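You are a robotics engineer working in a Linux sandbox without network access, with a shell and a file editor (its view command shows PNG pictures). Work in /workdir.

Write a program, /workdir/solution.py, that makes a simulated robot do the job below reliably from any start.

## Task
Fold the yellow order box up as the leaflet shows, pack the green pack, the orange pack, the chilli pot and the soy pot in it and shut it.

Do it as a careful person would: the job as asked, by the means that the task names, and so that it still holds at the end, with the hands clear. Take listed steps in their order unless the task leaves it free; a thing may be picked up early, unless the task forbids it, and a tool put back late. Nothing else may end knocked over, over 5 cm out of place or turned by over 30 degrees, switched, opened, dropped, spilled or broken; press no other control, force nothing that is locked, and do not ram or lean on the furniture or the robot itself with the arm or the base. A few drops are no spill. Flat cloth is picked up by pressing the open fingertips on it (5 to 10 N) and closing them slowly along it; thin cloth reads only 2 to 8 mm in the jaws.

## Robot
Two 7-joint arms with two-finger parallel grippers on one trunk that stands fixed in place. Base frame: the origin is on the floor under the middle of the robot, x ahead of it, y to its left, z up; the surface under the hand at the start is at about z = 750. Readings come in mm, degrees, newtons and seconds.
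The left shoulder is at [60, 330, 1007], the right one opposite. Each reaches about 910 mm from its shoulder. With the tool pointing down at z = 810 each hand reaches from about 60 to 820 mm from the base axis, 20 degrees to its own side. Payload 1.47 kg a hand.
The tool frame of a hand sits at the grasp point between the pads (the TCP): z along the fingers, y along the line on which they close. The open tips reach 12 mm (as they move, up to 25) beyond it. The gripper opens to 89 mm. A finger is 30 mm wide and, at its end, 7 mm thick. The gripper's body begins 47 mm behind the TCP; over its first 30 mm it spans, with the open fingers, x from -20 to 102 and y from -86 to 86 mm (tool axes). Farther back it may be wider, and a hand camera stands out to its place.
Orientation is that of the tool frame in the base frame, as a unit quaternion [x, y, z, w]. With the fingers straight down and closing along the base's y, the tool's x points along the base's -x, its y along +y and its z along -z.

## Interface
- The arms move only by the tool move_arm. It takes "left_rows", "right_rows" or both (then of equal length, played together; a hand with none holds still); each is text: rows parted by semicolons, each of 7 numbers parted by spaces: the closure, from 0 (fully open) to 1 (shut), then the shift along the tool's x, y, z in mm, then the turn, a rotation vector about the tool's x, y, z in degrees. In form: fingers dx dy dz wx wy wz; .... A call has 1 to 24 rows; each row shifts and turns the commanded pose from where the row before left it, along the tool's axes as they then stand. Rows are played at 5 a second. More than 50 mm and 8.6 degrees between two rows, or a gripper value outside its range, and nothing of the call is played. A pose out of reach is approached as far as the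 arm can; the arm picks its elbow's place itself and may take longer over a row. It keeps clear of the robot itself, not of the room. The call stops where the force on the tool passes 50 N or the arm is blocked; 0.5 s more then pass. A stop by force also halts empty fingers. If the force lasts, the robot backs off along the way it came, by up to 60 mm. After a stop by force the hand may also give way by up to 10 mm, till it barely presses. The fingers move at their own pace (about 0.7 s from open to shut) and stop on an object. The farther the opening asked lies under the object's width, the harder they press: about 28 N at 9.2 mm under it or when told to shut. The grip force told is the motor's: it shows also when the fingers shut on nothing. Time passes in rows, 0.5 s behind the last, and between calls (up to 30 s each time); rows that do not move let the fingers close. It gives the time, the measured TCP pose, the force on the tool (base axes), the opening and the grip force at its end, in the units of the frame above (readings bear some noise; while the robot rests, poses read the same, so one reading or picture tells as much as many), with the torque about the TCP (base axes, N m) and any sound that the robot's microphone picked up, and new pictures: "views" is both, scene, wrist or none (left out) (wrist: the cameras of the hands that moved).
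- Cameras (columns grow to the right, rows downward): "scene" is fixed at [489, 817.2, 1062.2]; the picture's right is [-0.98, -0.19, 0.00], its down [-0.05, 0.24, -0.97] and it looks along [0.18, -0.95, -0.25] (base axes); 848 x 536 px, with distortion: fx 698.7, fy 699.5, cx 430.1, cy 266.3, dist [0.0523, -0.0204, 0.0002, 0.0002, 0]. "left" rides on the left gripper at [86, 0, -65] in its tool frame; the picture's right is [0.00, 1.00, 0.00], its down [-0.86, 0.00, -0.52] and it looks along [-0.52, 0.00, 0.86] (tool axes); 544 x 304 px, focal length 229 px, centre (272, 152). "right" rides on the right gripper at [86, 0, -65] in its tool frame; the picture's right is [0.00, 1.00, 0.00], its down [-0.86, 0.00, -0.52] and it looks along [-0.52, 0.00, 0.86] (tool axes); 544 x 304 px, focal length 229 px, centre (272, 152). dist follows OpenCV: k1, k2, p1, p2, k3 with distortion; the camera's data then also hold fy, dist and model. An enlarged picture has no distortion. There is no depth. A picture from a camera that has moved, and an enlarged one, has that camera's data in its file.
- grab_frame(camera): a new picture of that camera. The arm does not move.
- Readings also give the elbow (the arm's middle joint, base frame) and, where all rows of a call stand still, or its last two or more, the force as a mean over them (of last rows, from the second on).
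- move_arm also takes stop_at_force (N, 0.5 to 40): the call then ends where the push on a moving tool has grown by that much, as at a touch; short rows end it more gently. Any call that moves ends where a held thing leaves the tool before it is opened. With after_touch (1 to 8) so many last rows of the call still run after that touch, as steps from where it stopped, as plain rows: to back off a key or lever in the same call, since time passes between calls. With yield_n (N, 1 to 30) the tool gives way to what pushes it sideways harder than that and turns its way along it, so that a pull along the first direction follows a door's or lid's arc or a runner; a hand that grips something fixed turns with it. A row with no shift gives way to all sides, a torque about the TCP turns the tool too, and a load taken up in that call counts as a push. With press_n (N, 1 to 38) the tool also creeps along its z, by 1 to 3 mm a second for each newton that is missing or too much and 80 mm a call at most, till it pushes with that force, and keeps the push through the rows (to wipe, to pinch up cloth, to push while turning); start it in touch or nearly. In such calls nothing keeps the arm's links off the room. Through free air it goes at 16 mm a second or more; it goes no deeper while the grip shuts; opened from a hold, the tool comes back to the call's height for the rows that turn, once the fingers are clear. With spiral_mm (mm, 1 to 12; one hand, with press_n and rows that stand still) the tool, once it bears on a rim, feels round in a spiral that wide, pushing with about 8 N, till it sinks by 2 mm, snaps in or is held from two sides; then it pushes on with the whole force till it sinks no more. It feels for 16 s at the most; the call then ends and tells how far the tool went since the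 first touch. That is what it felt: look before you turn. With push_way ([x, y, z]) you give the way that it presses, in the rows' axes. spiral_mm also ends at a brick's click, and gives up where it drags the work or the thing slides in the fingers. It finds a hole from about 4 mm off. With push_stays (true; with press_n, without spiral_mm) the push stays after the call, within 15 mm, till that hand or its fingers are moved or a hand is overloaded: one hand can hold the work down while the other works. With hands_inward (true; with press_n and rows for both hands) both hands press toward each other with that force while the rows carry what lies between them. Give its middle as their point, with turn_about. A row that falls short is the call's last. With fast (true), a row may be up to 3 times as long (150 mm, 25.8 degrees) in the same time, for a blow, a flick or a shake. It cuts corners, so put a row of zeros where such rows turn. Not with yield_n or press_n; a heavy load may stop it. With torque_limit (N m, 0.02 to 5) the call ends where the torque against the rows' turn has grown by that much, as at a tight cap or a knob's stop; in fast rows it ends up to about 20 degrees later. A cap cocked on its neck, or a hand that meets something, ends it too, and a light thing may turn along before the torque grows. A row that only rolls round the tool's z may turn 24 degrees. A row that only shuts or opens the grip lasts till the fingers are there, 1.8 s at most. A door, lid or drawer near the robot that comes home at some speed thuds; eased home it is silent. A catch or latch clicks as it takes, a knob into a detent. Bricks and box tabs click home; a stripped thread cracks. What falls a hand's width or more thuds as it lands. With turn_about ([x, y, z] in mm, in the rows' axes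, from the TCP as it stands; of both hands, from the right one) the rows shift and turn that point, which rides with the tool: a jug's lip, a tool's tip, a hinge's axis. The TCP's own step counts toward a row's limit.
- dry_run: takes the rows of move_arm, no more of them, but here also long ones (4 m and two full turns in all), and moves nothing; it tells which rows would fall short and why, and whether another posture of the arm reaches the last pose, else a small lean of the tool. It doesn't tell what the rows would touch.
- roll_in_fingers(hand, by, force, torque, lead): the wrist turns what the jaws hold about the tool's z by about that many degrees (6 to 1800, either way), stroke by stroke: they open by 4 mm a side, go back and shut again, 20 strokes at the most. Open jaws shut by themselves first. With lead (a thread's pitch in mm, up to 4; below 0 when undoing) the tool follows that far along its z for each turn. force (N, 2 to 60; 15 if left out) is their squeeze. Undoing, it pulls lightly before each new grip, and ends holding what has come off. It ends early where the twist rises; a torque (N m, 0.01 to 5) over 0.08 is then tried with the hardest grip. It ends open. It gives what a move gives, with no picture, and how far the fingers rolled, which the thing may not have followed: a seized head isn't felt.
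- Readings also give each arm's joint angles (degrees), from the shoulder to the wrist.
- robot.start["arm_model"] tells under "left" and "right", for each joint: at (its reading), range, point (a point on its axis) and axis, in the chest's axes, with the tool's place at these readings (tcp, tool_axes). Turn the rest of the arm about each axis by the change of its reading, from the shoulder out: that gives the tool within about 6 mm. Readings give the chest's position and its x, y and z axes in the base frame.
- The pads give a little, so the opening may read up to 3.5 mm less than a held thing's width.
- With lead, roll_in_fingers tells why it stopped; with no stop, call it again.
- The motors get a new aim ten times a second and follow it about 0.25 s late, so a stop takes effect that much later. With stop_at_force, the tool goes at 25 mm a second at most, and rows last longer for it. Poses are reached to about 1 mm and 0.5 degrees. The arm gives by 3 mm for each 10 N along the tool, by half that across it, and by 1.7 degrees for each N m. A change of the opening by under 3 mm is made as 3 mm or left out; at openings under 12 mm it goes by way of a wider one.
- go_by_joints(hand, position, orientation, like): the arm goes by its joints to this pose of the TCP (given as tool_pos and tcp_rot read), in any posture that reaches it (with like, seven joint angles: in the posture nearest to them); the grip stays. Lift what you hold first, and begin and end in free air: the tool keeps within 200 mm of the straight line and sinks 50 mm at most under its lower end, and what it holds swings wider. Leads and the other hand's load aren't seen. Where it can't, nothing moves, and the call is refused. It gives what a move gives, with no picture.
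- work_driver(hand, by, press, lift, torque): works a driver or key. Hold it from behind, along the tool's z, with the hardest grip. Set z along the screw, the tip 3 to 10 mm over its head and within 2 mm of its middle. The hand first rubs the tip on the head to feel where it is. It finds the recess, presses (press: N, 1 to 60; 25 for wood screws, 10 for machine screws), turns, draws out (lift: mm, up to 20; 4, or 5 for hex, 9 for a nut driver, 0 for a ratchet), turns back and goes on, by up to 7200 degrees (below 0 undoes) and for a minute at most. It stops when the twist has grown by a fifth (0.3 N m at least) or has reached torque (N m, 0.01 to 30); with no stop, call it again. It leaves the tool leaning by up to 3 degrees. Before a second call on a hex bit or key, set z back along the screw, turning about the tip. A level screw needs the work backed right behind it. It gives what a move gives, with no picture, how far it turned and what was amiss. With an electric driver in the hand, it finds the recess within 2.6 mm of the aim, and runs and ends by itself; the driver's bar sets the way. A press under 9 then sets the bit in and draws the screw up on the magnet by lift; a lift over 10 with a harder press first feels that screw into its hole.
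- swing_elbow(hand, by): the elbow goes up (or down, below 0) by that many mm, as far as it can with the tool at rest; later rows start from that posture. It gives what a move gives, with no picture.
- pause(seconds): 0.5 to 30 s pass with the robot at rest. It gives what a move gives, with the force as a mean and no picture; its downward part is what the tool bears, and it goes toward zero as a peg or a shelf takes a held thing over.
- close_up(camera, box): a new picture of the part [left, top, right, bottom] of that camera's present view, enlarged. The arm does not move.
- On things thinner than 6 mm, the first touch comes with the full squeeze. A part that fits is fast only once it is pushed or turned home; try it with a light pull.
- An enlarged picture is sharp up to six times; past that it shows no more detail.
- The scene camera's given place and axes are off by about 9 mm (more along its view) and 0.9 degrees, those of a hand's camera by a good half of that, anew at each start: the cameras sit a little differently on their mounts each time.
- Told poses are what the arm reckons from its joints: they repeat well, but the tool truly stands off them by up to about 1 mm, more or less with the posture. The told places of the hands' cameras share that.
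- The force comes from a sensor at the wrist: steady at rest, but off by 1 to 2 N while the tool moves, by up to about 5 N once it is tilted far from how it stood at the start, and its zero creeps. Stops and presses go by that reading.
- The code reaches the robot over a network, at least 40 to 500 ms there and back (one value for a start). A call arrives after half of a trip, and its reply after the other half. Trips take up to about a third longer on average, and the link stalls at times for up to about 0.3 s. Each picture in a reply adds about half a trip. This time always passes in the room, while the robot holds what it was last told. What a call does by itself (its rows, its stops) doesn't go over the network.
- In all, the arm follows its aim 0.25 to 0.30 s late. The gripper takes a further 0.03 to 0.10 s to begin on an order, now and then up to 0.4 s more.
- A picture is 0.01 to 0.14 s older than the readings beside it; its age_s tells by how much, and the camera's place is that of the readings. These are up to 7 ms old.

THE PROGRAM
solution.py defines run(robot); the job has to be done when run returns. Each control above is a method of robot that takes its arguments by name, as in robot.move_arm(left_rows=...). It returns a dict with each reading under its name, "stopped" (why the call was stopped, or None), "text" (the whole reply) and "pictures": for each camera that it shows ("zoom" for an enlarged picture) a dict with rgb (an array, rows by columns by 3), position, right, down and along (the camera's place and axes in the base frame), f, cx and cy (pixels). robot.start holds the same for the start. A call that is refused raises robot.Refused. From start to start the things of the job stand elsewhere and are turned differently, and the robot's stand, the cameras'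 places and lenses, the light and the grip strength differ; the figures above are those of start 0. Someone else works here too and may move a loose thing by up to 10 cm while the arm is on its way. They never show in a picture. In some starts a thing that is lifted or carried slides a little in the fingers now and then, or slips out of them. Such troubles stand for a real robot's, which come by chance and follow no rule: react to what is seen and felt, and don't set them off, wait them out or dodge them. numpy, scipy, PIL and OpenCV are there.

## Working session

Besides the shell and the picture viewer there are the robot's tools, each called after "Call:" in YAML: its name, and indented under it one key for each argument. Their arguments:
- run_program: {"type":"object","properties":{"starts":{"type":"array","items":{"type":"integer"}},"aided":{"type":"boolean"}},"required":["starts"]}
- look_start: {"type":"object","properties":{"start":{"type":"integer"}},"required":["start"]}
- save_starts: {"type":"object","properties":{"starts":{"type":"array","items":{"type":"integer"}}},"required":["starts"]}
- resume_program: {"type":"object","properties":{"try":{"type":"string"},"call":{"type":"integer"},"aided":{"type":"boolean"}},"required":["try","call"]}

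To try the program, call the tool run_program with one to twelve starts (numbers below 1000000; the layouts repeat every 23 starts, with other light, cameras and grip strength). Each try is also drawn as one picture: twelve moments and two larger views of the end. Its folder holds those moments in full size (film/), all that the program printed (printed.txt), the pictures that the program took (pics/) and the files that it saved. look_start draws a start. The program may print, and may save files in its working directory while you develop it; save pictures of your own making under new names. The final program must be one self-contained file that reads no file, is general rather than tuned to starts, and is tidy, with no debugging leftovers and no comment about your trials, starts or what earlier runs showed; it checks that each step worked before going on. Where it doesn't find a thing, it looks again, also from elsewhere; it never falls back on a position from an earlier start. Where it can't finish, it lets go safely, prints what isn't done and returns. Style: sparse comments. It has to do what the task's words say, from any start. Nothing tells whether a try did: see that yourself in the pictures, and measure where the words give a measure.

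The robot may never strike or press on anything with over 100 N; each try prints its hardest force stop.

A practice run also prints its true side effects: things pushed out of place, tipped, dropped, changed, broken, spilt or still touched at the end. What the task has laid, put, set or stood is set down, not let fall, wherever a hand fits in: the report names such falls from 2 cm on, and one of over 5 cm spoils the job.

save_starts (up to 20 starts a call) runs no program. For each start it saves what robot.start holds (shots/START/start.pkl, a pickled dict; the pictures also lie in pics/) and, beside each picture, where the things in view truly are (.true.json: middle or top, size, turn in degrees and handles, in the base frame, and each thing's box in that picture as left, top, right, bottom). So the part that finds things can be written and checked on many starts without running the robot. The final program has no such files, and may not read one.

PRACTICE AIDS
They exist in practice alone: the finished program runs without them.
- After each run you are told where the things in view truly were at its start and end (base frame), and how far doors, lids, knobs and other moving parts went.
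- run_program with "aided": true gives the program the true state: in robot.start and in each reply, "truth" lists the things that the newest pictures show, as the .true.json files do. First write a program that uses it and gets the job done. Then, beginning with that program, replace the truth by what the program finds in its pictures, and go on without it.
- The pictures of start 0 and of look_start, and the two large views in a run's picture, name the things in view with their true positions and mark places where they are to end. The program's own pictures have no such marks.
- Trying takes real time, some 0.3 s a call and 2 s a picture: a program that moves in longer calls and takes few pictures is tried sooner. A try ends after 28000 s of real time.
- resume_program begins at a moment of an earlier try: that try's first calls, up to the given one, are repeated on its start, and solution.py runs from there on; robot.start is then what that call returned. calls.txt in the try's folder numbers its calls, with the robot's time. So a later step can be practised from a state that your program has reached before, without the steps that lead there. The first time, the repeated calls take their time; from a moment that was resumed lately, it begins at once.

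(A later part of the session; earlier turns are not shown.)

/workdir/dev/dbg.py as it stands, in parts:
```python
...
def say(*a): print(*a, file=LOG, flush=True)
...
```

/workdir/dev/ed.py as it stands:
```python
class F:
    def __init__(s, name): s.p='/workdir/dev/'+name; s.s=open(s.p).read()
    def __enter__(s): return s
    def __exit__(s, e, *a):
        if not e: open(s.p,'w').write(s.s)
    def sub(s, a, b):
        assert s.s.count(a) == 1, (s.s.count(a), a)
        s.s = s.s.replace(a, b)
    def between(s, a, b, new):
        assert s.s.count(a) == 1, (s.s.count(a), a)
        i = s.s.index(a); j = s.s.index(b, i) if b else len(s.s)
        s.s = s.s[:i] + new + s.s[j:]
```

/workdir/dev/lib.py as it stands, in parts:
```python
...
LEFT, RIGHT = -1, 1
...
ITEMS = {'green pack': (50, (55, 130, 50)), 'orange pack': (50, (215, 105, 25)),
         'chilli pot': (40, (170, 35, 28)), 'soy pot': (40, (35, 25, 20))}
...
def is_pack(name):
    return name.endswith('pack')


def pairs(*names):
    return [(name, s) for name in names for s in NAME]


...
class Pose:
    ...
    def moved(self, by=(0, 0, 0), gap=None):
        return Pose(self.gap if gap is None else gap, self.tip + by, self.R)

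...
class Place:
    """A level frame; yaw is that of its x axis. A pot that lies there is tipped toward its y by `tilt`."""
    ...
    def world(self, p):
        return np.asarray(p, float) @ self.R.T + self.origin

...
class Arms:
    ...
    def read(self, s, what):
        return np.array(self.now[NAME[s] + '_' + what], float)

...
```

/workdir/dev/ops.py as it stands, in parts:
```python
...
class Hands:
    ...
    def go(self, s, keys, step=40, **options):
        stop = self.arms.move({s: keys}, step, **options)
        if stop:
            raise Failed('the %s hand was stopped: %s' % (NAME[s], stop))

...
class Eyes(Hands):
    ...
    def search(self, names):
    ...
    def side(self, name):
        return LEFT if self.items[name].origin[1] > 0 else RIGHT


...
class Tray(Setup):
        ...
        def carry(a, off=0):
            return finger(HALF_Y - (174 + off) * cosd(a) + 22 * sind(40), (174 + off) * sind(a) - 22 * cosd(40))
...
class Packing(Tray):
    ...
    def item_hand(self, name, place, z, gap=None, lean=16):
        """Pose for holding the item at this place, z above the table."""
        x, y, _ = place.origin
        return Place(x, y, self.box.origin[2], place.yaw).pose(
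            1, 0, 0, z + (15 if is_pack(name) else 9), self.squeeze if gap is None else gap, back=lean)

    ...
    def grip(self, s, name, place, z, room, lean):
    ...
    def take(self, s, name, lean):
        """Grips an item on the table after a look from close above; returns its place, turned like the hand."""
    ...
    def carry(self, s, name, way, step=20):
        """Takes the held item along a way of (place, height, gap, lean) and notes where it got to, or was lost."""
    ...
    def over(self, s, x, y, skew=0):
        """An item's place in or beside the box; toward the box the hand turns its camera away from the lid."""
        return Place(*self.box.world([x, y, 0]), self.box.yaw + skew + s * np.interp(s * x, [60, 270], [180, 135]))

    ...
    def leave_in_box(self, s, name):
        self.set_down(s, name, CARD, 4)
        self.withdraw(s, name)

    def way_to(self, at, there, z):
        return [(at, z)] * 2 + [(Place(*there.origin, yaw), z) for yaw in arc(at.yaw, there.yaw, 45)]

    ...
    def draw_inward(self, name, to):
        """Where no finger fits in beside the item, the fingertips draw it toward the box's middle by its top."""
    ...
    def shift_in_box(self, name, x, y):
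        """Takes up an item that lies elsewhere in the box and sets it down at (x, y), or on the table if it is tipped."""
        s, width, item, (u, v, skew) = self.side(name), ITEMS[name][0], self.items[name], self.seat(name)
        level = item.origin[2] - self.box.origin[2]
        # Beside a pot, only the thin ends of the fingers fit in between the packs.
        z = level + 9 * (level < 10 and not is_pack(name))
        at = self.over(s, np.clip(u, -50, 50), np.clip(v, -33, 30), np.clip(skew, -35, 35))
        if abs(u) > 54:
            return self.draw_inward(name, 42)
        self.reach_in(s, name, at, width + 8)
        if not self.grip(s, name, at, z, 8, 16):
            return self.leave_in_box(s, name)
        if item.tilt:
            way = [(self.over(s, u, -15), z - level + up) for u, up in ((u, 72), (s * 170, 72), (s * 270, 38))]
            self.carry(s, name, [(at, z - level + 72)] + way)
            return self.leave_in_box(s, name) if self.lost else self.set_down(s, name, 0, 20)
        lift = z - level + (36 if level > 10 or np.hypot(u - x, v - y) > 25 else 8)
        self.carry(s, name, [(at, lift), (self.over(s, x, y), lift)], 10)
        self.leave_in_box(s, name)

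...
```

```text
truly, at the start (base frame, mm): yellow order box middle [446.0, -88.0, 751.0], turned -54.0 degrees; green pack middle [423.0, 210.0, 764.0], turned -98.0 degrees; yellow order box inside top [449.0, -86.0, 752.0], turned -54.0 degrees; orange pack middle [433.0, -429.0, 764.0], turned -97.0 degrees; chilli pot middle [581.0, 218.0, 764.0], turned -96.0 degrees; soy pot middle [584.0, -457.0, 764.0], turned -80.0 degrees; yellow order box right front ear middle [448.0, -237.0, 751.0], turned to -0.0 degrees (shut 90.0, open 0.0); yellow order box left back ear middle [444.0, 61.0, 751.0], turned to 0.0 degrees (shut 90.0, open 0.0); yellow order box left lid wing middle [522.0, 105.0, 751.0], turned to 0.0 degrees (shut 90.0, open 0.0); yellow order box right inner wall middle [556.0, -241.0, 751.0], turned to 0.0 degrees (shut 90.0, open 0.0); yellow order box right wall top middle [538.0, -216.0, 751.0], turned to 0.0 degrees (shut 90.0, open 0.0); yellow order box right outer wall middle [520.0, -191.0, 751.0], turned to -0.0 degrees (shut 90.0, open 0.0); yellow order box left wall top middle [353.0, 40.0, 751.0], turned to 0.0 degrees (shut 90.0, open 0.0); yellow order box left inner wall middle [336.0, 64.0, 751.0], turned to 0.0 degrees (shut 90.0, open 0.0); yellow order box left outer wall middle [371.0, 15.0, 751.0], turned to -0.0 degrees (shut 90.0, open 0.0); yellow order box front wall middle [375.0, -139.0, 751.0], turned to 0.0 degrees (shut 90.0, open 0.0)
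truly, at the end (base frame, mm): yellow order box right wall top middle [476.0, -116.0, 808.0], turned to 92.1 degrees (shut 90.0, open 0.0); yellow order box left wall top middle [479.0, 77.0, 808.0], turned to 90.0 degrees (shut 90.0, open 0.0); yellow order box right outer wall middle [476.0, -118.0, 780.0], turned to 89.6 degrees (shut 90.0, open 0.0); yellow order box left outer wall middle [479.0, 79.0, 780.0], turned to 89.5 degrees (shut 90.0, open 0.0); yellow order box right lid wing middle [475.0, -107.0, 785.0], turned to 96.3 degrees (shut 90.0, open 0.0); yellow order box left lid wing middle [478.0, 66.0, 785.0], turned to 103.2 degrees (shut 90.0, open 0.0); yellow order box right inner wall middle [476.0, -113.0, 780.0], turned to 88.0 degrees (shut 90.0, open 0.0); yellow order box left inner wall middle [479.0, 74.0, 780.0], turned to 89.3 degrees (shut 90.0, open 0.0); yellow order box lid middle [478.0, -19.0, 806.0], turned to 90.9 degrees (shut 90.0, open 0.0); yellow order box back wall middle [536.0, -20.0, 780.0], turned to 91.1 degrees (shut 90.0, open 0.0); yellow order box front wall middle [419.0, -18.0, 779.0], turned to 89.3 degrees (shut 90.0, open 0.0); box leaflet middle [870.0, -91.0, 883.0], turned -83.0 degrees
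truly, parts that move: yellow order box right front ear turns from 90 (shut) to 0 (open) degrees: -0 at the start, -0.1 to 159.5 on the way, 89.5 at the end; yellow order box left back ear turns from 90 (shut) to 0 (open) degrees: 0 at the start, -67.2 to 156.7 on the way, 89.5 at the end; yellow order box left lid wing turns from 90 (shut) to 0 (open) degrees: 0 at the start, 0 to 172 on the way, 103.2 at the end; yellow order box right inner wall turns from 90 (shut) to 0 (open) degrees: 0 at the start, -0.1 to 88.5 on the way, 88 at the end; yellow order box right wall top turns from 90 (shut) to 0 (open) degrees: 0 at the start, -0.3 to 103.1 on the way, 92.1 at the end; yellow order box right outer wall turns from 90 (shut) to 0 (open) degrees: -0 at the start, -0 to 90.4 on the way, 89.6 at the end; yellow order box left wall top turns from 90 (shut) to 0 (open) degrees: 0 at the start, 0 to 103.2 on the way, 90 at the end; yellow order box left inner wall turns from 90 (shut) to 0 (open) degrees: 0 at the start, 0 to 90.3 on the way, 89.3 at the end
The box is folded, packed and shut.

start 202: the program ran to its end; ended at 1076 s after 447 calls; force stops 0; side effects: none; picture: runs/065_start202/film.png
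truly, at the start (base frame, mm): yellow order box middle [574.0, -153.0, 751.0], turned -88.0 degrees; green pack middle [541.0, 204.0, 764.0], turned -86.0 degrees; yellow order box inside top [578.0, -153.0, 752.0], turned -88.0 degrees; orange pack middle [528.0, -431.0, 764.0], turned -101.0 degrees; chilli pot middle [645.0, 212.0, 764.0], turned -77.0 degrees; soy pot middle [687.0, -407.0, 764.0], turned -111.0 degrees; yellow order box right front ear middle [494.0, -278.0, 751.0], turned to -0.0 degrees (shut 90.0, open 0.0); yellow order box right inner wall middle [582.0, -341.0, 751.0], turned to 0.0 degrees (shut 90.0, open 0.0); yellow order box right wall top middle [581.0, -310.0, 751.0], turned to 0.0 degrees (shut 90.0, open 0.0); yellow order box right outer wall middle [580.0, -280.0, 751.0], turned to -0.0 degrees (shut 90.0, open 0.0); yellow order box left front ear middle [484.0, -35.0, 751.0], turned to -0.0 degrees (shut 90.0, open 0.0); yellow order box front wall middle [488.0, -156.0, 751.0], turned to 0.0 degrees (shut 90.0, open 0.0); yellow order box left inner wall middle [567.0, 35.0, 751.0], turned to 0.0 degrees (shut 90.0, open 0.0); yellow order box left wall top middle [568.0, 5.0, 751.0], turned to 0.0 degrees (shut 90.0, open 0.0); yellow order box left outer wall middle [569.0, -26.0, 751.0], turned to -0.0 degrees (shut 90.0, open 0.0); yellow order box right back ear middle [665.0, -271.0, 751.0], turned to 0.0 degrees (shut 90.0, open 0.0)
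truly, at the end (base frame, mm): yellow order box left wall top middle [490.0, 79.0, 808.0], turned to 95.6 degrees (shut 90.0, open 0.0); yellow order box right wall top middle [486.0, -114.0, 808.0], turned to 91.9 degrees (shut 90.0, open 0.0); yellow order box left outer wall middle [490.0, 81.0, 780.0], turned to 89.6 degrees (shut 90.0, open 0.0); yellow order box right outer wall middle [486.0, -116.0, 780.0], turned to 89.5 degrees (shut 90.0, open 0.0); yellow order box right lid wing middle [485.0, -105.0, 785.0], turned to 95.4 degrees (shut 90.0, open 0.0); yellow order box left lid wing middle [489.0, 68.0, 785.0], turned to 103.2 degrees (shut 90.0, open 0.0); yellow order box right inner wall middle [486.0, -111.0, 780.0], turned to 87.3 degrees (shut 90.0, open 0.0); yellow order box left inner wall middle [490.0, 76.0, 780.0], turned to 83.6 degrees (shut 90.0, open 0.0); yellow order box lid middle [488.0, -18.0, 806.0], turned to 91.1 degrees (shut 90.0, open 0.0); yellow order box back wall middle [546.0, -19.0, 780.0], turned to 91.0 degrees (shut 90.0, open 0.0); yellow order box front wall middle [429.0, -16.0, 779.0], turned to 89.3 degrees (shut 90.0, open 0.0)
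truly, parts that move: yellow order box right front ear turns from 90 (shut) to 0 (open) degrees: -0 at the start, -0.1 to 158.9 on the way, 89.5 at the end; yellow order box right inner wall turns from 90 (shut) to 0 (open) degrees: 0 at the start, -0.1 to 103.8 on the way, 87.3 at the end; yellow order box right wall top turns from 90 (shut) to 0 (open) degrees: 0 at the start, -0.2 to 101.1 on the way, 91.9 at the end; yellow order box right outer wall turns from 90 (shut) to 0 (open) degrees: -0 at the start, -0 to 90.4 on the way, 89.5 at the end; yellow order box left front ear turns from 90 (shut) to 0 (open) degrees: -0 at the start, -0.1 to 159.7 on the way, 89.5 at the end; yellow order box front wall turns from 90 (shut) to 0 (open) degrees: 0 at the start, 0 to 136.8 on the way, 89.3 at the end; yellow order box left inner wall turns from 90 (shut) to 0 (open) degrees: 0 at the start, 0 to 106.1 on the way, 83.6 at the end; yellow order box left wall top turns from 90 (shut) to 0 (open) degrees: 0 at the start, 0 to 103.5 on the way, 95.6 at the end
The box is folded, packed and shut.
```

```bash
cd /workdir; python3 dev/audit.py 065 | grep -v 'finding\|laying\|raising'; ./S 065 6 | cut -c1-150; for s in 195 196; do grep 'SURVEY' runs/065_start$s/log.txt | tail -12 | awk '{print $1,$4,$6,$7,$8,$9}' | tr '\n' ';'; echo; done
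```

```text
(CALIBRATED) q ([\d.]+                           n= 10 low [0.9  0.92 0.93] med 0.96 max 0.97
(gripped) ([45][\d.]+)                           n= 37 low [49.9 49.9 49.9] med 50 max 50.4
(gripped) (3[\d.]+)                              n= 30 low [38. 38. 38.] med 38.45 max 38.9
turning the  q front,back,Lfe,Rfe,Lbe,Rbe        n= 10 low [0.83 0.89 0.89] med 0.915 max 0.94
turning the  front,back,Lfe,Rfe,Lbe,Rbe > front  n= 10 low [58 59 59] med 60 max 61
turning the  front,back,Lfe,Rfe,Lbe,Rbe > back   n= 10 low [73 74 74] med 76 max 79
ears Lfe                                         n= 10 low [82 82 82] med 82 max 84
ears Rfe                                         n= 10 low [82 82 82] med 84 max 86
ears Lbe                                         n= 10 low [80 80 80] med 82 max 84
ears Rbe                                         n= 10 low [78 78 80] med 80 max 82
(under) ([\d.]+)                                 n= 20 low [1.9 1.9 2. ] med 4.2 max 6.8
(pressed) (\d+)                                  n= 20 low [9. 9. 9.] med 13 max 13
(latched) (\d)                                   n= 20 low [2. 2. 2.] med 2 max 2
latched \d (after) (\d                           n= 20 low [0. 0. 0.] med 0 max 2
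\d (pinch) ([\d.]+)                              n= 10 low [6.2 6.3 6.4] med 6.5 max 6.5
rolling the  q Louter,Router                     n= 10 low [0.83 0.83 0.86] med 0.88 max 0.94
rolling the  Louter,Router > Louter              n= 10 low [88 88 89] med 89 max 90
rolling the  Louter,Router > Router              n= 10 low [86 88 88] med 89 max 89
packing spot green pack                          n= 50 low [0.6  0.6  0.65] med 0.78 max 0.85
packing q                                        n= 51 low [0.65 0.66 0.68] med 0.86 max 0.95
packing spot orange pack                         n= 50 low [0.67 0.71 0.73] med 0.82 max 0.84
packing spot chilli pot                          n= 37 low [0.01 0.44 0.45] med 0.81 max 0.84
packing spot soy pot                             n= 34 low [0.67 0.68 0.69] med 0.78 max 0.85
(wing pinched) ([\d.]+                           n= 20 low [6.6 6.7 6.8] med 7 max 7.6
folding the  q lid,tuck                          n= 10 low [0.88 0.88 0.91] med 0.945 max 0.98
folding the  lid,tuck > lid                      n= 10 low [6 6 6] med 6.5 max 13
folding the  lid,tuck > tuck                     n= 10 low [70 70 71] med 71 max 73
shutting the q lid                               n= 10 low [0.91 0.92 0.95] med 0.97 max 0.98
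shutting the lid > lid                           n= 10 low [86 86 86] med 86 max 86
packing spot green pack boxed                    n=  5 low [0.66 0.66 0.74] med 0.74 max 0.81
packing spot orange pack boxed                   n= 10 low [0.81 0.81 0.83] med 0.83 max 0.84
packing spot chilli pot boxed                    n=  6 low [0.8  0.8  0.81] med 0.81 max 0.81
packing spot soy pot boxed                       n=  6 low [0.79 0.8  0.8 ] med 0.8 max 0.81
== 065_start157 455 DONE:   t 1121
   d d bent 162/['159'] ears[82,82,82,80] lat20 lat20
   78 spot green pack 0.57 at [560. 333.] e [-15. -12.] -98 tilt 0/0 z 749/764 yaw 187
   249 under 1.9  J 3,135,32,-17 26,47,48,-43 Ry -407 z 1277 1144 t 611
== 065_start191 462 DONE:   t 1116
   d d bent 162/['160'] ears[82,84,80,82] lat21 lat20
   135 SURVEY q 0.69 at [331.  61.] -89 back 22/23: back=23 front=1 | box [0 1 1] -0
   319 SURVEY q 0.65 at [478.  67.] -87 :  | box [-1  0  1] -0
   337 SURVEY q 0.68 at [477.  67.] -87 :  | box [-1  1  1] 0
   411 SURVEY q 0.66 at [478.  67.] -87 :  | box [-1  0  1] 0
== 065_start195 514 DONE:   t 1160
   d d bent 162/['160'] ears[82,82,80,80] lat20 lat21
   340 carried False:  | box [ 0 -2  0] -0
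== 065_start196 461 DONE:   t 1191
   d d bent 162/['163'] ears[84,86,84,80] lat21 lat21
   250 under 1.9  J 3,130,33,-14 25,50,47,-44 Ry -402 z 1277 1160 t 642
== 065_start197 447 DONE:   t 1081
   d d bent 163/['164'] ears[82,84,82,80] lat21 lat22
== 065_start198 429 DONE:   t 1061
   d bent 162/['160'] ears[82,84,80,80] lat20 lat20
   12 felt [558.5  62.9 751.5]  J -7,0,69,82 13,-11,52,24 Ry -403 z 1292 1175 t 34
   47 spot green pack 0.52 at [600. 370.] e [ -7. -22.] 11 tilt 0/0 z 749/765 yaw 260
== 065_start199 462 DONE:   t 1071
   d bent 162/['160'] ears[82,82,82,78] lat20 lat20
== 065_start200 467 DONE:   t 1216
   d d d d bent 164/['163'] ears[84,84,84,82] lat20 lat20
   14 felt [592.8 -25.4 752. ]  J 0,0,70,91 12,-10,48,16 Ry -450 z 1246 1192 t 40
== 065_start201 463 DONE:   t 1150
   d d d bent 164/['164'] ears[84,82,82,82] lat20 lat20
   83 SURVEY q 0.86 at [449. -88.  J 0,0,68,102 1,0,67,81 Ry -401 z 1249 1289 t 217
== 065_start202 447 DONE:   t 1075
   d d bent 162/['161'] ears[84,86,82,78] lat21 lat20
   12 felt [ 577.7 -155.3  751.3]  J -2,0,72,97 8,-6,39,3 Ry -464 z 1281 1235 t 34
   219 SURVEY q 0.93 at [483. -16.] -89 front 59/58 back 76/77 Lfe 78/82 Rfe 81/85 Lbe 73/81 Rbe 66/79: Rfe=85 | box [0 0 1] -0
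222 0.93 [466. -18.] -90 front;232 0.92 [481. -17.] -90 front;270 0.92 [482. -17.] -90 front;331 0.92 [484. -17.] -90 Louter;346 0.92 [484. -17.] -90 :;368 0.89 [483. -17.] -90 :;387 0.91 [483. -17.] -90 :;418 0.93 [483. -17.] -90 :;439 0.93 [483. -17.] -90 :;463 0.92 [483. -17.] -90 :;494 0.98 [495. -19.] -94 lid;513 0.98 [496. -19.] -94 lid;
150 0.94 [529. -17.] -90 back;166 0.97 [534. -18.] -91 front;197 0.95 [531. -17.] -91 front;235 0.94 [532. -18.] -91 front;297 0.87 [534. -17.] -91 Louter;316 0.82 [534. -17.] -90 :;336 0.80 [534. -16.] -90 :;365 0.84 [534. -17.] -91 :;386 0.83 [534. -17.] -91 :;410 0.83 [534. -17.] -91 :;441 0.94 [547. -24.] -94 lid;460 0.97 [545. -24.] -96 lid;
```

```bash
cd /workdir && grep -n grab_frame runs/064_start191/calls.txt | awk '{print $1}' | cut -d: -f2 | tr '\n' ' ' | cut -c1-330; echo; ls runs/064_start191/pics/*.png | grep -v scene | xargs -n1 basename | head -75 | cut -c1-5 | tr '\n' ' '
cat > dev/x6.py <<'E'

FIRST = 5
class X6(Job):
    tricks = {'chilli pot': [('drop', 20, 10, 68)], 'soy pot': [('drop', 112, -15, 72)]}
    blind = {'orange pack': 1}
    fails = 1
    def __init__(self, robot):
        super().__init__(robot)
        self.robot.n = 280
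        self.mounts = {LEFT: np.array([2.3, -2.5, 2.1, -2.4, -1.4, -4.1]), RIGHT: np.array([-12.6, -7.7, -14.9, -0.0, 0.9, -0.8])}; self.box = Place(480.3, 68.2, 750, -86.5)
        self.goal = Place(331, 60, 750, -90); self.edge = Place(*self.goal.world([0, -85, 0]), -90)
        self.angles = dict.fromkeys(['front', 'back'] + pairs('outer', 'top', 'inner', 'front ear', 'back ear'), 90)
    def spot(self, name, views, around=None, half=560, boxed=False):
        if boxed and self.blind.get(name):
            self.blind[name] -= 1; say('BLIND', name); return False
        return super().spot(name, views, around, half, boxed)
    def all_packed(self):
        self.fails -= 1
        return self.fails < 0 and super().all_packed()
    def carry_in(self, name, x, y):
        kind = (self.tricks.get(name) or [None]).pop(0); s = self.side(name)
        if not kind: return super().carry_in(name, x, y)
        say('INJECT', name, kind); _, u, v, z = kind
        at = self.take(s, name, 16)
        way = [(self.over(s, s * max(a, u), b), c) for a, b, c in ((170, -15, 72), (u, -15, 72), (u, v, z))]
        self.carry(s, name, self.way_to(at, self.over(s, s * 270, -15), 38) + way)
        self.go(s, [self.arms.aim[s].moved(gap=ITEMS[name][0] + 14)] * 3)
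        self.go(s, [self.item_hand(name, self.over(s, s * a, -15), 95, 60) for a in (u, 270)])
        self.fallen.add(name); self.lost = True
    def fill(self):
        self.search(list(ITEMS))
        super().fill()
Job = X6
E
./mkdev dev/x6.py
```

```text
7 8 17 18 21 22 27 28 40 49 58 70 71 76 77 86 87 95 96 118 119 134 159 160 170 171 182 183 216 217 232 233 278 279 281 294 295 298 299 301 303 308 309 314 315 318 319 322 323 332 333 336 337 339 341 346 347 350 351 354 355 358 359 368 369 372 373 375 377 382 383 386 387 390 391 394 395 404 405 408 409 411 413 418 419 422 423 426

000_l 000_r 010_l 011_r 024_l 025_r 029_l 030_r 037_l 038_r 054_l 066_r 076_r 091_l 092_r 099_l 1002_ 1003_ 1006_ 1007_ 100_r 1010_ 1011_ 1020_ 1021_ 1025_ 1026_ 1029_ 1031_ 1035_ 1036_ 1039_ 1040_ 1043_ 1044_ 1047_ 1048_ 1057_ 1058_ 1061_ 1062_ 110_l 111_r 121_l 122_r 147_l 148_r 165_l 193_l 194_r 205_l 206_r 218_l 219_r 256_l 257_r 273_l 274_r 322_l 323_r 326_l 340_l 341_r 344_l 345_r 347_l 349_l 354_l 355_r 361_l 362_r 365_l 366_r 369_l 370_r xargs: basename: terminated by signal 13
```

Call:
resume_program:
  try: "064_start191"
  call: 279
  aided: true

```text
start 191: the program ran to its end; ended at 1865 s after 358 calls; force stops 0; side effects: or chilli was dropped, not set down; chilli pot was let fall 6 cm into its place; picture: runs/066_start191/film.png
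truly, at the start (base frame, mm): yellow order box middle [404.0, 35.0, 751.0], turned -91.0 degrees; green pack middle [376.0, 365.0, 764.0], turned -74.0 degrees; yellow order box inside top [408.0, 35.0, 752.0], turned -91.0 degrees; orange pack middle [400.0, -249.0, 764.0], turned -84.0 degrees; chilli pot middle [490.0, 389.0, 764.0], turned -97.0 degrees; soy pot middle [499.0, -221.0, 764.0], turned -116.0 degrees; yellow order box right wall top middle [401.0, -123.0, 751.0], turned to 0.0 degrees (shut 90.0, open 0.0); yellow order box right inner wall middle [401.0, -153.0, 751.0], turned to 0.0 degrees (shut 90.0, open 0.0); yellow order box right outer wall middle [402.0, -92.0, 751.0], turned to -0.0 degrees (shut 90.0, open 0.0); yellow order box right back ear middle [487.0, -88.0, 751.0], turned to 0.0 degrees (shut 90.0, open 0.0); yellow order box right front ear middle [316.0, -86.0, 751.0], turned to -0.0 degrees (shut 90.0, open 0.0); yellow order box right lid wing middle [577.0, -80.0, 751.0], turned to 0.0 degrees (shut 90.0, open 0.0); yellow order box back wall middle [491.0, 33.0, 751.0], turned to -0.0 degrees (shut 90.0, open 0.0); yellow order box front wall middle [317.0, 36.0, 751.0], turned to 0.0 degrees (shut 90.0, open 0.0); yellow order box lid middle [577.0, 32.0, 751.0], turned to -0.0 degrees (shut 90.0, open 0.0); yellow order box left inner wall middle [407.0, 223.0, 751.0], turned to 0.0 degrees (shut 90.0, open 0.0)
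truly, at the end (base frame, mm): yellow order box middle [480.0, 69.0, 751.0], turned -86.0 degrees; green pack middle [482.0, 129.0, 766.0], turned 94.0 degrees; yellow order box inside top [484.0, 69.0, 752.0], turned -86.0 degrees; orange pack middle [487.0, 8.0, 766.0], turned 94.0 degrees; chilli pot middle [491.0, 85.0, 766.0], turned 138.0 degrees; soy pot middle [498.0, -287.0, 764.0], turned -117.0 degrees; yellow order box left lid wing middle [531.0, 184.0, 867.0], turned to 0.0 degrees (shut 90.0, open 0.0); yellow order box right lid wing middle [546.0, -38.0, 867.0], turned to 0.1 degrees (shut 90.0, open 0.0); yellow order box tuck flap middle [539.0, 73.0, 948.0], turned to 0.4 degrees (shut 90.0, open 0.0); yellow order box right wall top middle [486.0, -27.0, 808.0], turned to 86.5 degrees (shut 90.0, open 0.0); yellow order box left wall top middle [473.0, 165.0, 808.0], turned to 88.1 degrees (shut 90.0, open 0.0); yellow order box lid middle [539.0, 73.0, 865.0], turned to 0.7 degrees (shut 90.0, open 0.0); yellow order box right outer wall middle [486.0, -30.0, 780.0], turned to 89.5 degrees (shut 90.0, open 0.0); yellow order box left back ear middle [506.0, 167.0, 778.0], turned to 89.5 degrees (shut 90.0, open 0.0); yellow order box left outer wall middle [473.0, 167.0, 780.0], turned to 89.5 degrees (shut 90.0, open 0.0); yellow order box right inner wall middle [486.0, -25.0, 780.0], turned to 92.7 degrees (shut 90.0, open 0.0)
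truly, parts that move: yellow order box right wall top turns from 90 (shut) to 0 (open) degrees: 0 at the start, -0.4 to 88.3 on the way, 86.5 at the end; yellow order box right inner wall turns from 90 (shut) to 0 (open) degrees: 0 at the start, -0.3 to 114.2 on the way, 92.7 at the end; yellow order box right outer wall turns from 90 (shut) to 0 (open) degrees: -0 at the start, -0 to 90.4 on the way, 89.5 at the end; yellow order box right back ear turns from 90 (shut) to 0 (open) degrees: 0 at the start, -60.4 to 147.7 on the way, 89.5 at the end; yellow order box right front ear turns from 90 (shut) to 0 (open) degrees: -0 at the start, -0 to 158.2 on the way, 89.5 at the end; yellow order box right lid wing turns from 90 (shut) to 0 (open) degrees: 0 at the start, 0 to 0.1 on the way, 0.1 at the end; yellow order box back wall turns from 90 (shut) to 0 (open) degrees: -0 at the start, -0 to 163 on the way, 89.3 at the end; yellow order box front wall turns from 90 (shut) to 0 (open) degrees: 0 at the start, 0 to 134.2 on the way, 90 at the end
Interrupted: the box is in the way of the orange pack
Stopped: the chilli pot did not come to lie in its place. Not done: packing; folding the lid's flaps; shutting the lid; .
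```

```bash
cd /workdir && grep -v 'left the tool' runs/066_start191/log.txt | sed 's/ | J.*//' | cut -c1-125 | head -70; ls runs/066_start191/*.pkl | tail -4
```

```text
## packing
286 spot green pack 0.84 at [374. 423.] e [-2.  1.] 0 tilt 0/0 z 750/764 yaw 287 
286 spot orange pack 0.84 at [ 396. -296.] e [-3. -1.] 0 tilt 0/0 z 750/764 yaw 275 
286 spot chilli pot 0.73 at [489. 390.] e [-1.  1.]  tilt 0/0 z 750/764 yaw 0 
286 spot soy pot 0.71 at [ 496. -288.] e [-2. -1.]  tilt 0/0 z 750/764 yaw 0 
292 spot green pack 0.80 at [374. 420.] e [-2. -2.] 0 tilt 0/0 z 750/764 yaw 287 
297 gripped 50.0 18.0: Ltop=88 Rtop=86 Lbe=90 Louter=90 Linner=91 Router=90 Lfe=90 Rfe=90 Rinner=93 Rbe=90 back=89 front=90 |
300 carried True:  | box [-1  0  0] 0
314 SURVEY q 0.90 at [480.  68.] -86 :  | box [-1  0  0] 0
318 spot green pack 0.83 at [482. 112.] e [1. 0.] 0 tilt 0/0 z 752/766 yaw 93 
320 spot orange pack 0.80 at [ 397. -293.] e [-2.  2.] 0 tilt 0/0 z 750/764 yaw 275 
325 gripped 50.0 18.2:  | box [-1  0  0] 0
328 carried True:  | box [-1  0  0] 0
342 SURVEY q 0.91 at [480.  68.] -86 :  | box [-1  0  0] 0
BLIND orange pack
348 spot orange pack 0.00 at [  37. -599.] e [-448. -625.] -107 tilt 0/0 z 750/766 yaw -13 
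350 spot orange pack -0.00 at [  97. -558.] e [-388. -584.] -107 tilt 0/0 z 750/766 yaw -13 
356 spot orange pack 0.48 at [490.  21.] e [ 5. -5.] 17 tilt 0/0 z 750/766 yaw 111 
362 spot orange pack 0.37 at [464. 414.] e [-21. 388.] 117 tilt 0/0 z 750/766 yaw 211 
366 spot orange pack 0.33 at [454. 395.] e [-31. 369.] 153 tilt 0/0 z 750/766 yaw 247 
370 spot orange pack 0.86 at [488.  25.] e [ 3. -1.] -1 tilt 0/0 z 750/766 yaw 93 
377 INTERRUPTED the box is in the way of the orange pack:  | box [-1  0  0] 0
383 SURVEY q 0.89 at [480.  68.] -86 :  | box [-1  0  0] 0
387 spot orange pack 0.85 at [487.  26.] e [ 2. -0.] -1 tilt 0/0 z 752/766 yaw 93 
INJECT chilli pot ('drop', 20, 10, 68)
396 spot chilli pot 0.56 at [488. 388.] e [-2. -2.]  tilt 0/0 z 750/764 yaw 0 
401 gripped 38.2 8.3:  | box [-1  0  0] 0
404 carried True:  | box [-1  0  0] 0
420 SURVEY q 0.89 at [480.  68.] -86 :  | box [-1  0  0] 0
424 spot chilli pot 0.82 at [491.  86.] e [ 0. -0.]  tilt 0/0 z 752/766 yaw 0 F
443 SURVEY q 0.90 at [481.  68.] -86 :  | box [-1 -1  0] 0
447 spot chilli pot 0.83 at [492.  85.] e [ 1. -1.]  tilt 0/0 z 752/766 yaw 0 F
466 SURVEY q 0.93 at [480.  68.] -86 :  | box [-1  0  0] 0
470 spot chilli pot 0.83 at [491.  86.] e [ 0. -0.]  tilt 0/0 z 752/766 yaw 0 F
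489 SURVEY q 0.93 at [480.  68.] -86 :  | box [-1  0  0] 0
495 spot chilli pot 0.83 at [491.  86.] e [ 0. -0.]  tilt 0/0 z 752/766 yaw 0 F
516 SURVEY q 0.91 at [480.  68.] -86 :  | box [-1  0  0] 0
520 spot chilli pot 0.83 at [491.  86.] e [ 0. -0.]  tilt 0/0 z 752/766 yaw 0 F
539 SURVEY q 0.92 at [480.  68.] -86 :  | box [-1  0  0] 0
543 spot chilli pot 0.83 at [491.  86.] e [0. 1.]  tilt 0/0 z 752/766 yaw 0 F
562 SURVEY q 0.93 at [480.  68.] -86 :  | box [-1  0  0] 0
566 spot chilli pot 0.83 at [491.  86.] e [0. 1.]  tilt 0/0 z 752/766 yaw 0 F
585 SURVEY q 0.92 at [481.  68.] -86 :  | box [-1  0  0] 0
591 spot chilli pot 0.83 at [492.  85.] e [ 1. -0.]  tilt 0/0 z 752/766 yaw 0 F
610 SURVEY q 0.93 at [480.  68.] -86 :  | box [-1  0  0] 0
614 spot chilli pot 0.83 at [491.  85.] e [ 0. -0.]  tilt 0/0 z 752/766 yaw 0 F
633 SURVEY q 0.93 at [480.  68.] -86 :  | box [-1  0  0] 0
637 spot chilli pot 0.83 at [492.  85.] e [ 1. -0.]  tilt 0/0 z 752/766 yaw 0 F
FAILED Failed('the chilli pot did not come to lie in its place') 
638 end:  | box [-1  0  0] 0
runs/066_start191/shot604.pkl
runs/066_start191/shot610.pkl
runs/066_start191/shot627.pkl
runs/066_start191/shot633.pkl
```

```bash
cd /workdir && python3 - <<'E'
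exec(open('dev/ed.py').read())
with F('ops.py') as f:
    f.sub('''        # Beside a pot, only the thin ends of the fingers fit in between the packs.
        z = level + 9 * (level < 10 and not is_pack(name))
''','''        # Beside a pot, only the thin ends of the fingers fit in between the packs.
        between = level < 10 and not is_pack(name)
        z = level + 9 * between
''')
    f.sub('''        if not self.grip(s, name, at, z, 8, 16):
            return self.leave_in_box(s, name)
''','''        if not self.grip(s, name, at, z, 8, 16):
            self.leave_in_box(s, name)
            return self.draw_inward(name, 0 if between else 42)
''')
E
./from 066_start191 424; cat > dev/x7.py <<'E'

FIRST = 5
class X7(Job):
    tricks = {'soy pot': [('drop', 18, -19, 68)]}
    def carry_in(self, name, x, y):
        kind = (self.tricks.get(name) or [None]).pop(0); s = self.side(name)
        if not kind: return super().carry_in(name, x, y) if name == 'soy pot' else None
        say('INJECT', name, kind); _, u, v, z = kind
        at = self.take(s, name, 16)
        way = [(self.over(s, s * max(a, u), b), c) for a, b, c in ((170, -15, 72), (u, -15, 72), (u, v, z))]
        self.carry(s, name, self.way_to(at, self.over(s, s * 270, -15), 38) + way)
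        self.go(s, [self.arms.aim[s].moved(gap=ITEMS[name][0] + 14)] * 3)
        self.go(s, [self.item_hand(name, self.over(s, s * a, -15), 95, 60) for a in (u, 270)])
        self.fallen.add(name); self.lost = True
    def pack(self, name, x, y):
        self.lost = True
        if not is_pack(name): super().pack(name, x, y)
    def spread(self): pass
Job = X7
E
./from 066_start191 638; ./mkdev dev/state.py dev/x7.py; tail -3 runs/066_start191/calls.txt
```

```text
runs/066_start191 11
runs/066_start191 1963
635 1855.1 s move_arm
636 1858.5 s move_arm
637 1865.1 s grab_frame
```

Call:
resume_program:
  try: "066_start191"
  call: 637
  aided: true

```text
start 191: the program ran to its end; ended at 2800 s after 304 calls; force stops 0; side effects: or chilli was dropped, not set down; chilli pot was let fall 6 cm into its place; picture: runs/067_start191/film.png
truly, at the start (base frame, mm): yellow order box middle [404.0, 35.0, 751.0], turned -91.0 degrees; green pack middle [376.0, 365.0, 764.0], turned -74.0 degrees; yellow order box inside top [408.0, 35.0, 752.0], turned -91.0 degrees; orange pack middle [400.0, -249.0, 764.0], turned -84.0 degrees; chilli pot middle [490.0, 389.0, 764.0], turned -97.0 degrees; soy pot middle [499.0, -221.0, 764.0], turned -116.0 degrees; yellow order box right wall top middle [401.0, -123.0, 751.0], turned to 0.0 degrees (shut 90.0, open 0.0); yellow order box right inner wall middle [401.0, -153.0, 751.0], turned to 0.0 degrees (shut 90.0, open 0.0); yellow order box right outer wall middle [402.0, -92.0, 751.0], turned to -0.0 degrees (shut 90.0, open 0.0); yellow order box right back ear middle [487.0, -88.0, 751.0], turned to 0.0 degrees (shut 90.0, open 0.0); yellow order box right front ear middle [316.0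, -86.0, 751.0], turned to -0.0 degrees (shut 90.0, open 0.0); yellow order box right lid wing middle [577.0, -80.0, 751.0], turned to 0.0 degrees (shut 90.0, open 0.0); yellow order box back wall middle [491.0, 33.0, 751.0], turned to -0.0 degrees (shut 90.0, open 0.0); yellow order box front wall middle [317.0, 36.0, 751.0], turned to 0.0 degrees (shut 90.0, open 0.0); yellow order box lid middle [577.0, 32.0, 751.0], turned to -0.0 degrees (shut 90.0, open 0.0); yellow order box left inner wall middle [407.0, 223.0, 751.0], turned to 0.0 degrees (shut 90.0, open 0.0)
truly, at the end (base frame, mm): yellow order box middle [480.0, 69.0, 751.0], turned -86.0 degrees; green pack middle [483.0, 130.0, 766.0], turned 94.0 degrees; yellow order box inside top [484.0, 69.0, 752.0], turned -86.0 degrees; orange pack middle [490.0, 5.0, 766.0], turned 94.0 degrees; chilli pot middle [490.0, 69.0, 766.0], turned 138.0 degrees; soy pot middle [498.0, -287.0, 764.0], turned -117.0 degrees; yellow order box left lid wing middle [531.0, 184.0, 867.0], turned to 0.0 degrees (shut 90.0, open 0.0); yellow order box right lid wing middle [546.0, -38.0, 867.0], turned to 0.1 degrees (shut 90.0, open 0.0); yellow order box tuck flap middle [538.0, 73.0, 948.0], turned to 0.4 degrees (shut 90.0, open 0.0); yellow order box right wall top middle [486.0, -27.0, 808.0], turned to 86.5 degrees (shut 90.0, open 0.0); yellow order box left wall top middle [473.0, 165.0, 808.0], turned to 88.1 degrees (shut 90.0, open 0.0); yellow order box lid middle [539.0, 73.0, 865.0], turned to 0.7 degrees (shut 90.0, open 0.0); yellow order box right outer wall middle [486.0, -30.0, 780.0], turned to 89.5 degrees (shut 90.0, open 0.0); yellow order box right inner wall middle [486.0, -25.0, 780.0], turned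 to 92.7 degrees (shut 90.0, open 0.0); yellow order box left back ear middle [506.0, 167.0, 778.0], turned to 89.5 degrees (shut 90.0, open 0.0); yellow order box left outer wall middle [473.0, 167.0, 780.0], turned to 89.5 degrees (shut 90.0, open 0.0)
truly, parts that move: yellow order box right wall top turns from 90 (shut) to 0 (open) degrees: 0 at the start, 0 to 86.5 on the way, 86.5 at the end; yellow order box right inner wall turns from 90 (shut) to 0 (open) degrees: 0 at the start, 0 to 92.7 on the way, 92.7 at the end; yellow order box right outer wall turns from 90 (shut) to 0 (open) degrees: -0 at the start, -0 to 89.5 on the way, 89.5 at the end; yellow order box right back ear turns from 90 (shut) to 0 (open) degrees: 0 at the start, 0 to 89.5 on the way, 89.5 at the end; yellow order box right front ear turns from 90 (shut) to 0 (open) degrees: -0 at the start, -0 to 89.5 on the way, 89.5 at the end; yellow order box right lid wing turns from 90 (shut) to 0 (open) degrees: 0 at the start, 0 to 0.1 on the way, 0.1 at the end; yellow order box back wall turns from 90 (shut) to 0 (open) degrees: -0 at the start, -0 to 89.4 on the way, 89.4 at the end; yellow order box front wall turns from 90 (shut) to 0 (open) degrees: 0 at the start, 0 to 90 on the way, 90 at the end
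Stopped: the chilli pot did not come to lie in its place. Not done: packing; folding the lid's flaps; shutting the lid; .
```

```bash
cd /workdir && ls && grep -v 'left the tool' runs/067_start191/log.txt | sed 's/ | J.*//' | cut -c1-140 | head -70
```

```text
L
P
S
bak10
bak11
bak12
bak7
bak8
bak9
dev
final_056.py
final_060.py
final_064.py
from
lg
log.txt
mk
mkdev
mkfinal
pics
runs
shots
solution.py
start0
tmp
## packing
646 SURVEY q 0.91 at [480.  68.] -86 :  | box [-1  0  0] 0
650 spot chilli pot 0.83 at [491.  85.] e [ 0. -0.]  tilt 0/0 z 752/766 yaw 0 F
665 drawn:  | box [-1  0  0] 0
677 SURVEY q 0.93 at [480.  68.] -86 :  | box [-1  0  0] 0
683 spot chilli pot 0.83 at [493.  69.] e [-0.  0.]  tilt 0/0 z 752/766 yaw 0 F
698 drawn:  | box [-1  0  0] 0
706 SURVEY q 0.68 at [481.  68.] -86 :  | box [-1 -1  0] 0
706 spot chilli pot 0.78 at [493.  67.] e [ 1. -3.]  tilt 0/0 z 752/766 yaw 0 F
722 drawn:  | box [-1 -1  0] 0 rF[ 1 -1  0]
736 SURVEY q 0.93 at [480.  68.] -86 :  | box [-1  0  0] 0
740 spot chilli pot 0.82 at [492.  72.] e [-0. -0.]  tilt 0/0 z 752/766 yaw 0 F
755 drawn:  | box [-1  0  0] 0
767 SURVEY q 0.94 at [480.  68.] -86 :  | box [-1  0  0] 0
771 spot chilli pot 0.84 at [492.  68.] e [ 1. -1.]  tilt 0/0 z 752/766 yaw 0 F
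787 drawn:  | box [-1  0  0] 0
803 SURVEY q 0.94 at [480.  68.] -86 :  | box [-1  0  0] 0
807 spot chilli pot 0.82 at [492.  68.] e [ 1. -1.]  tilt 0/0 z 752/766 yaw 0 F
823 drawn:  | box [-1  0  0] 0
837 SURVEY q 0.93 at [480.  68.] -86 :  | box [-1  0  0] 0
841 spot chilli pot 0.83 at [492.  69.] e [1. 0.]  tilt 0/0 z 752/766 yaw 0 F
856 drawn:  | box [-1  0  0] 0
870 SURVEY q 0.93 at [481.  68.] -86 :  | box [-1 -1  0] 0
876 spot chilli pot 0.83 at [492.  69.] e [1. 0.]  tilt 0/0 z 752/766 yaw 0 F
891 drawn:  | box [-1 -1  0] 0
903 SURVEY q 0.94 at [480.  68.] -86 :  | box [-1  0  0] 0
907 spot chilli pot 0.83 at [492.  68.] e [ 1. -1.]  tilt 0/0 z 752/766 yaw 0 F
923 drawn:  | box [-1  0  0] 0
937 SURVEY q 0.94 at [480.  68.] -86 :  | box [-1  0  0] 0
941 spot chilli pot 0.83 at [490.  69.] e [0. 0.]  tilt 0/0 z 752/766 yaw 0 F
FAILED Failed('the chilli pot did not come to lie in its place') 
942 end:  | box [-1  0  0] 0
```

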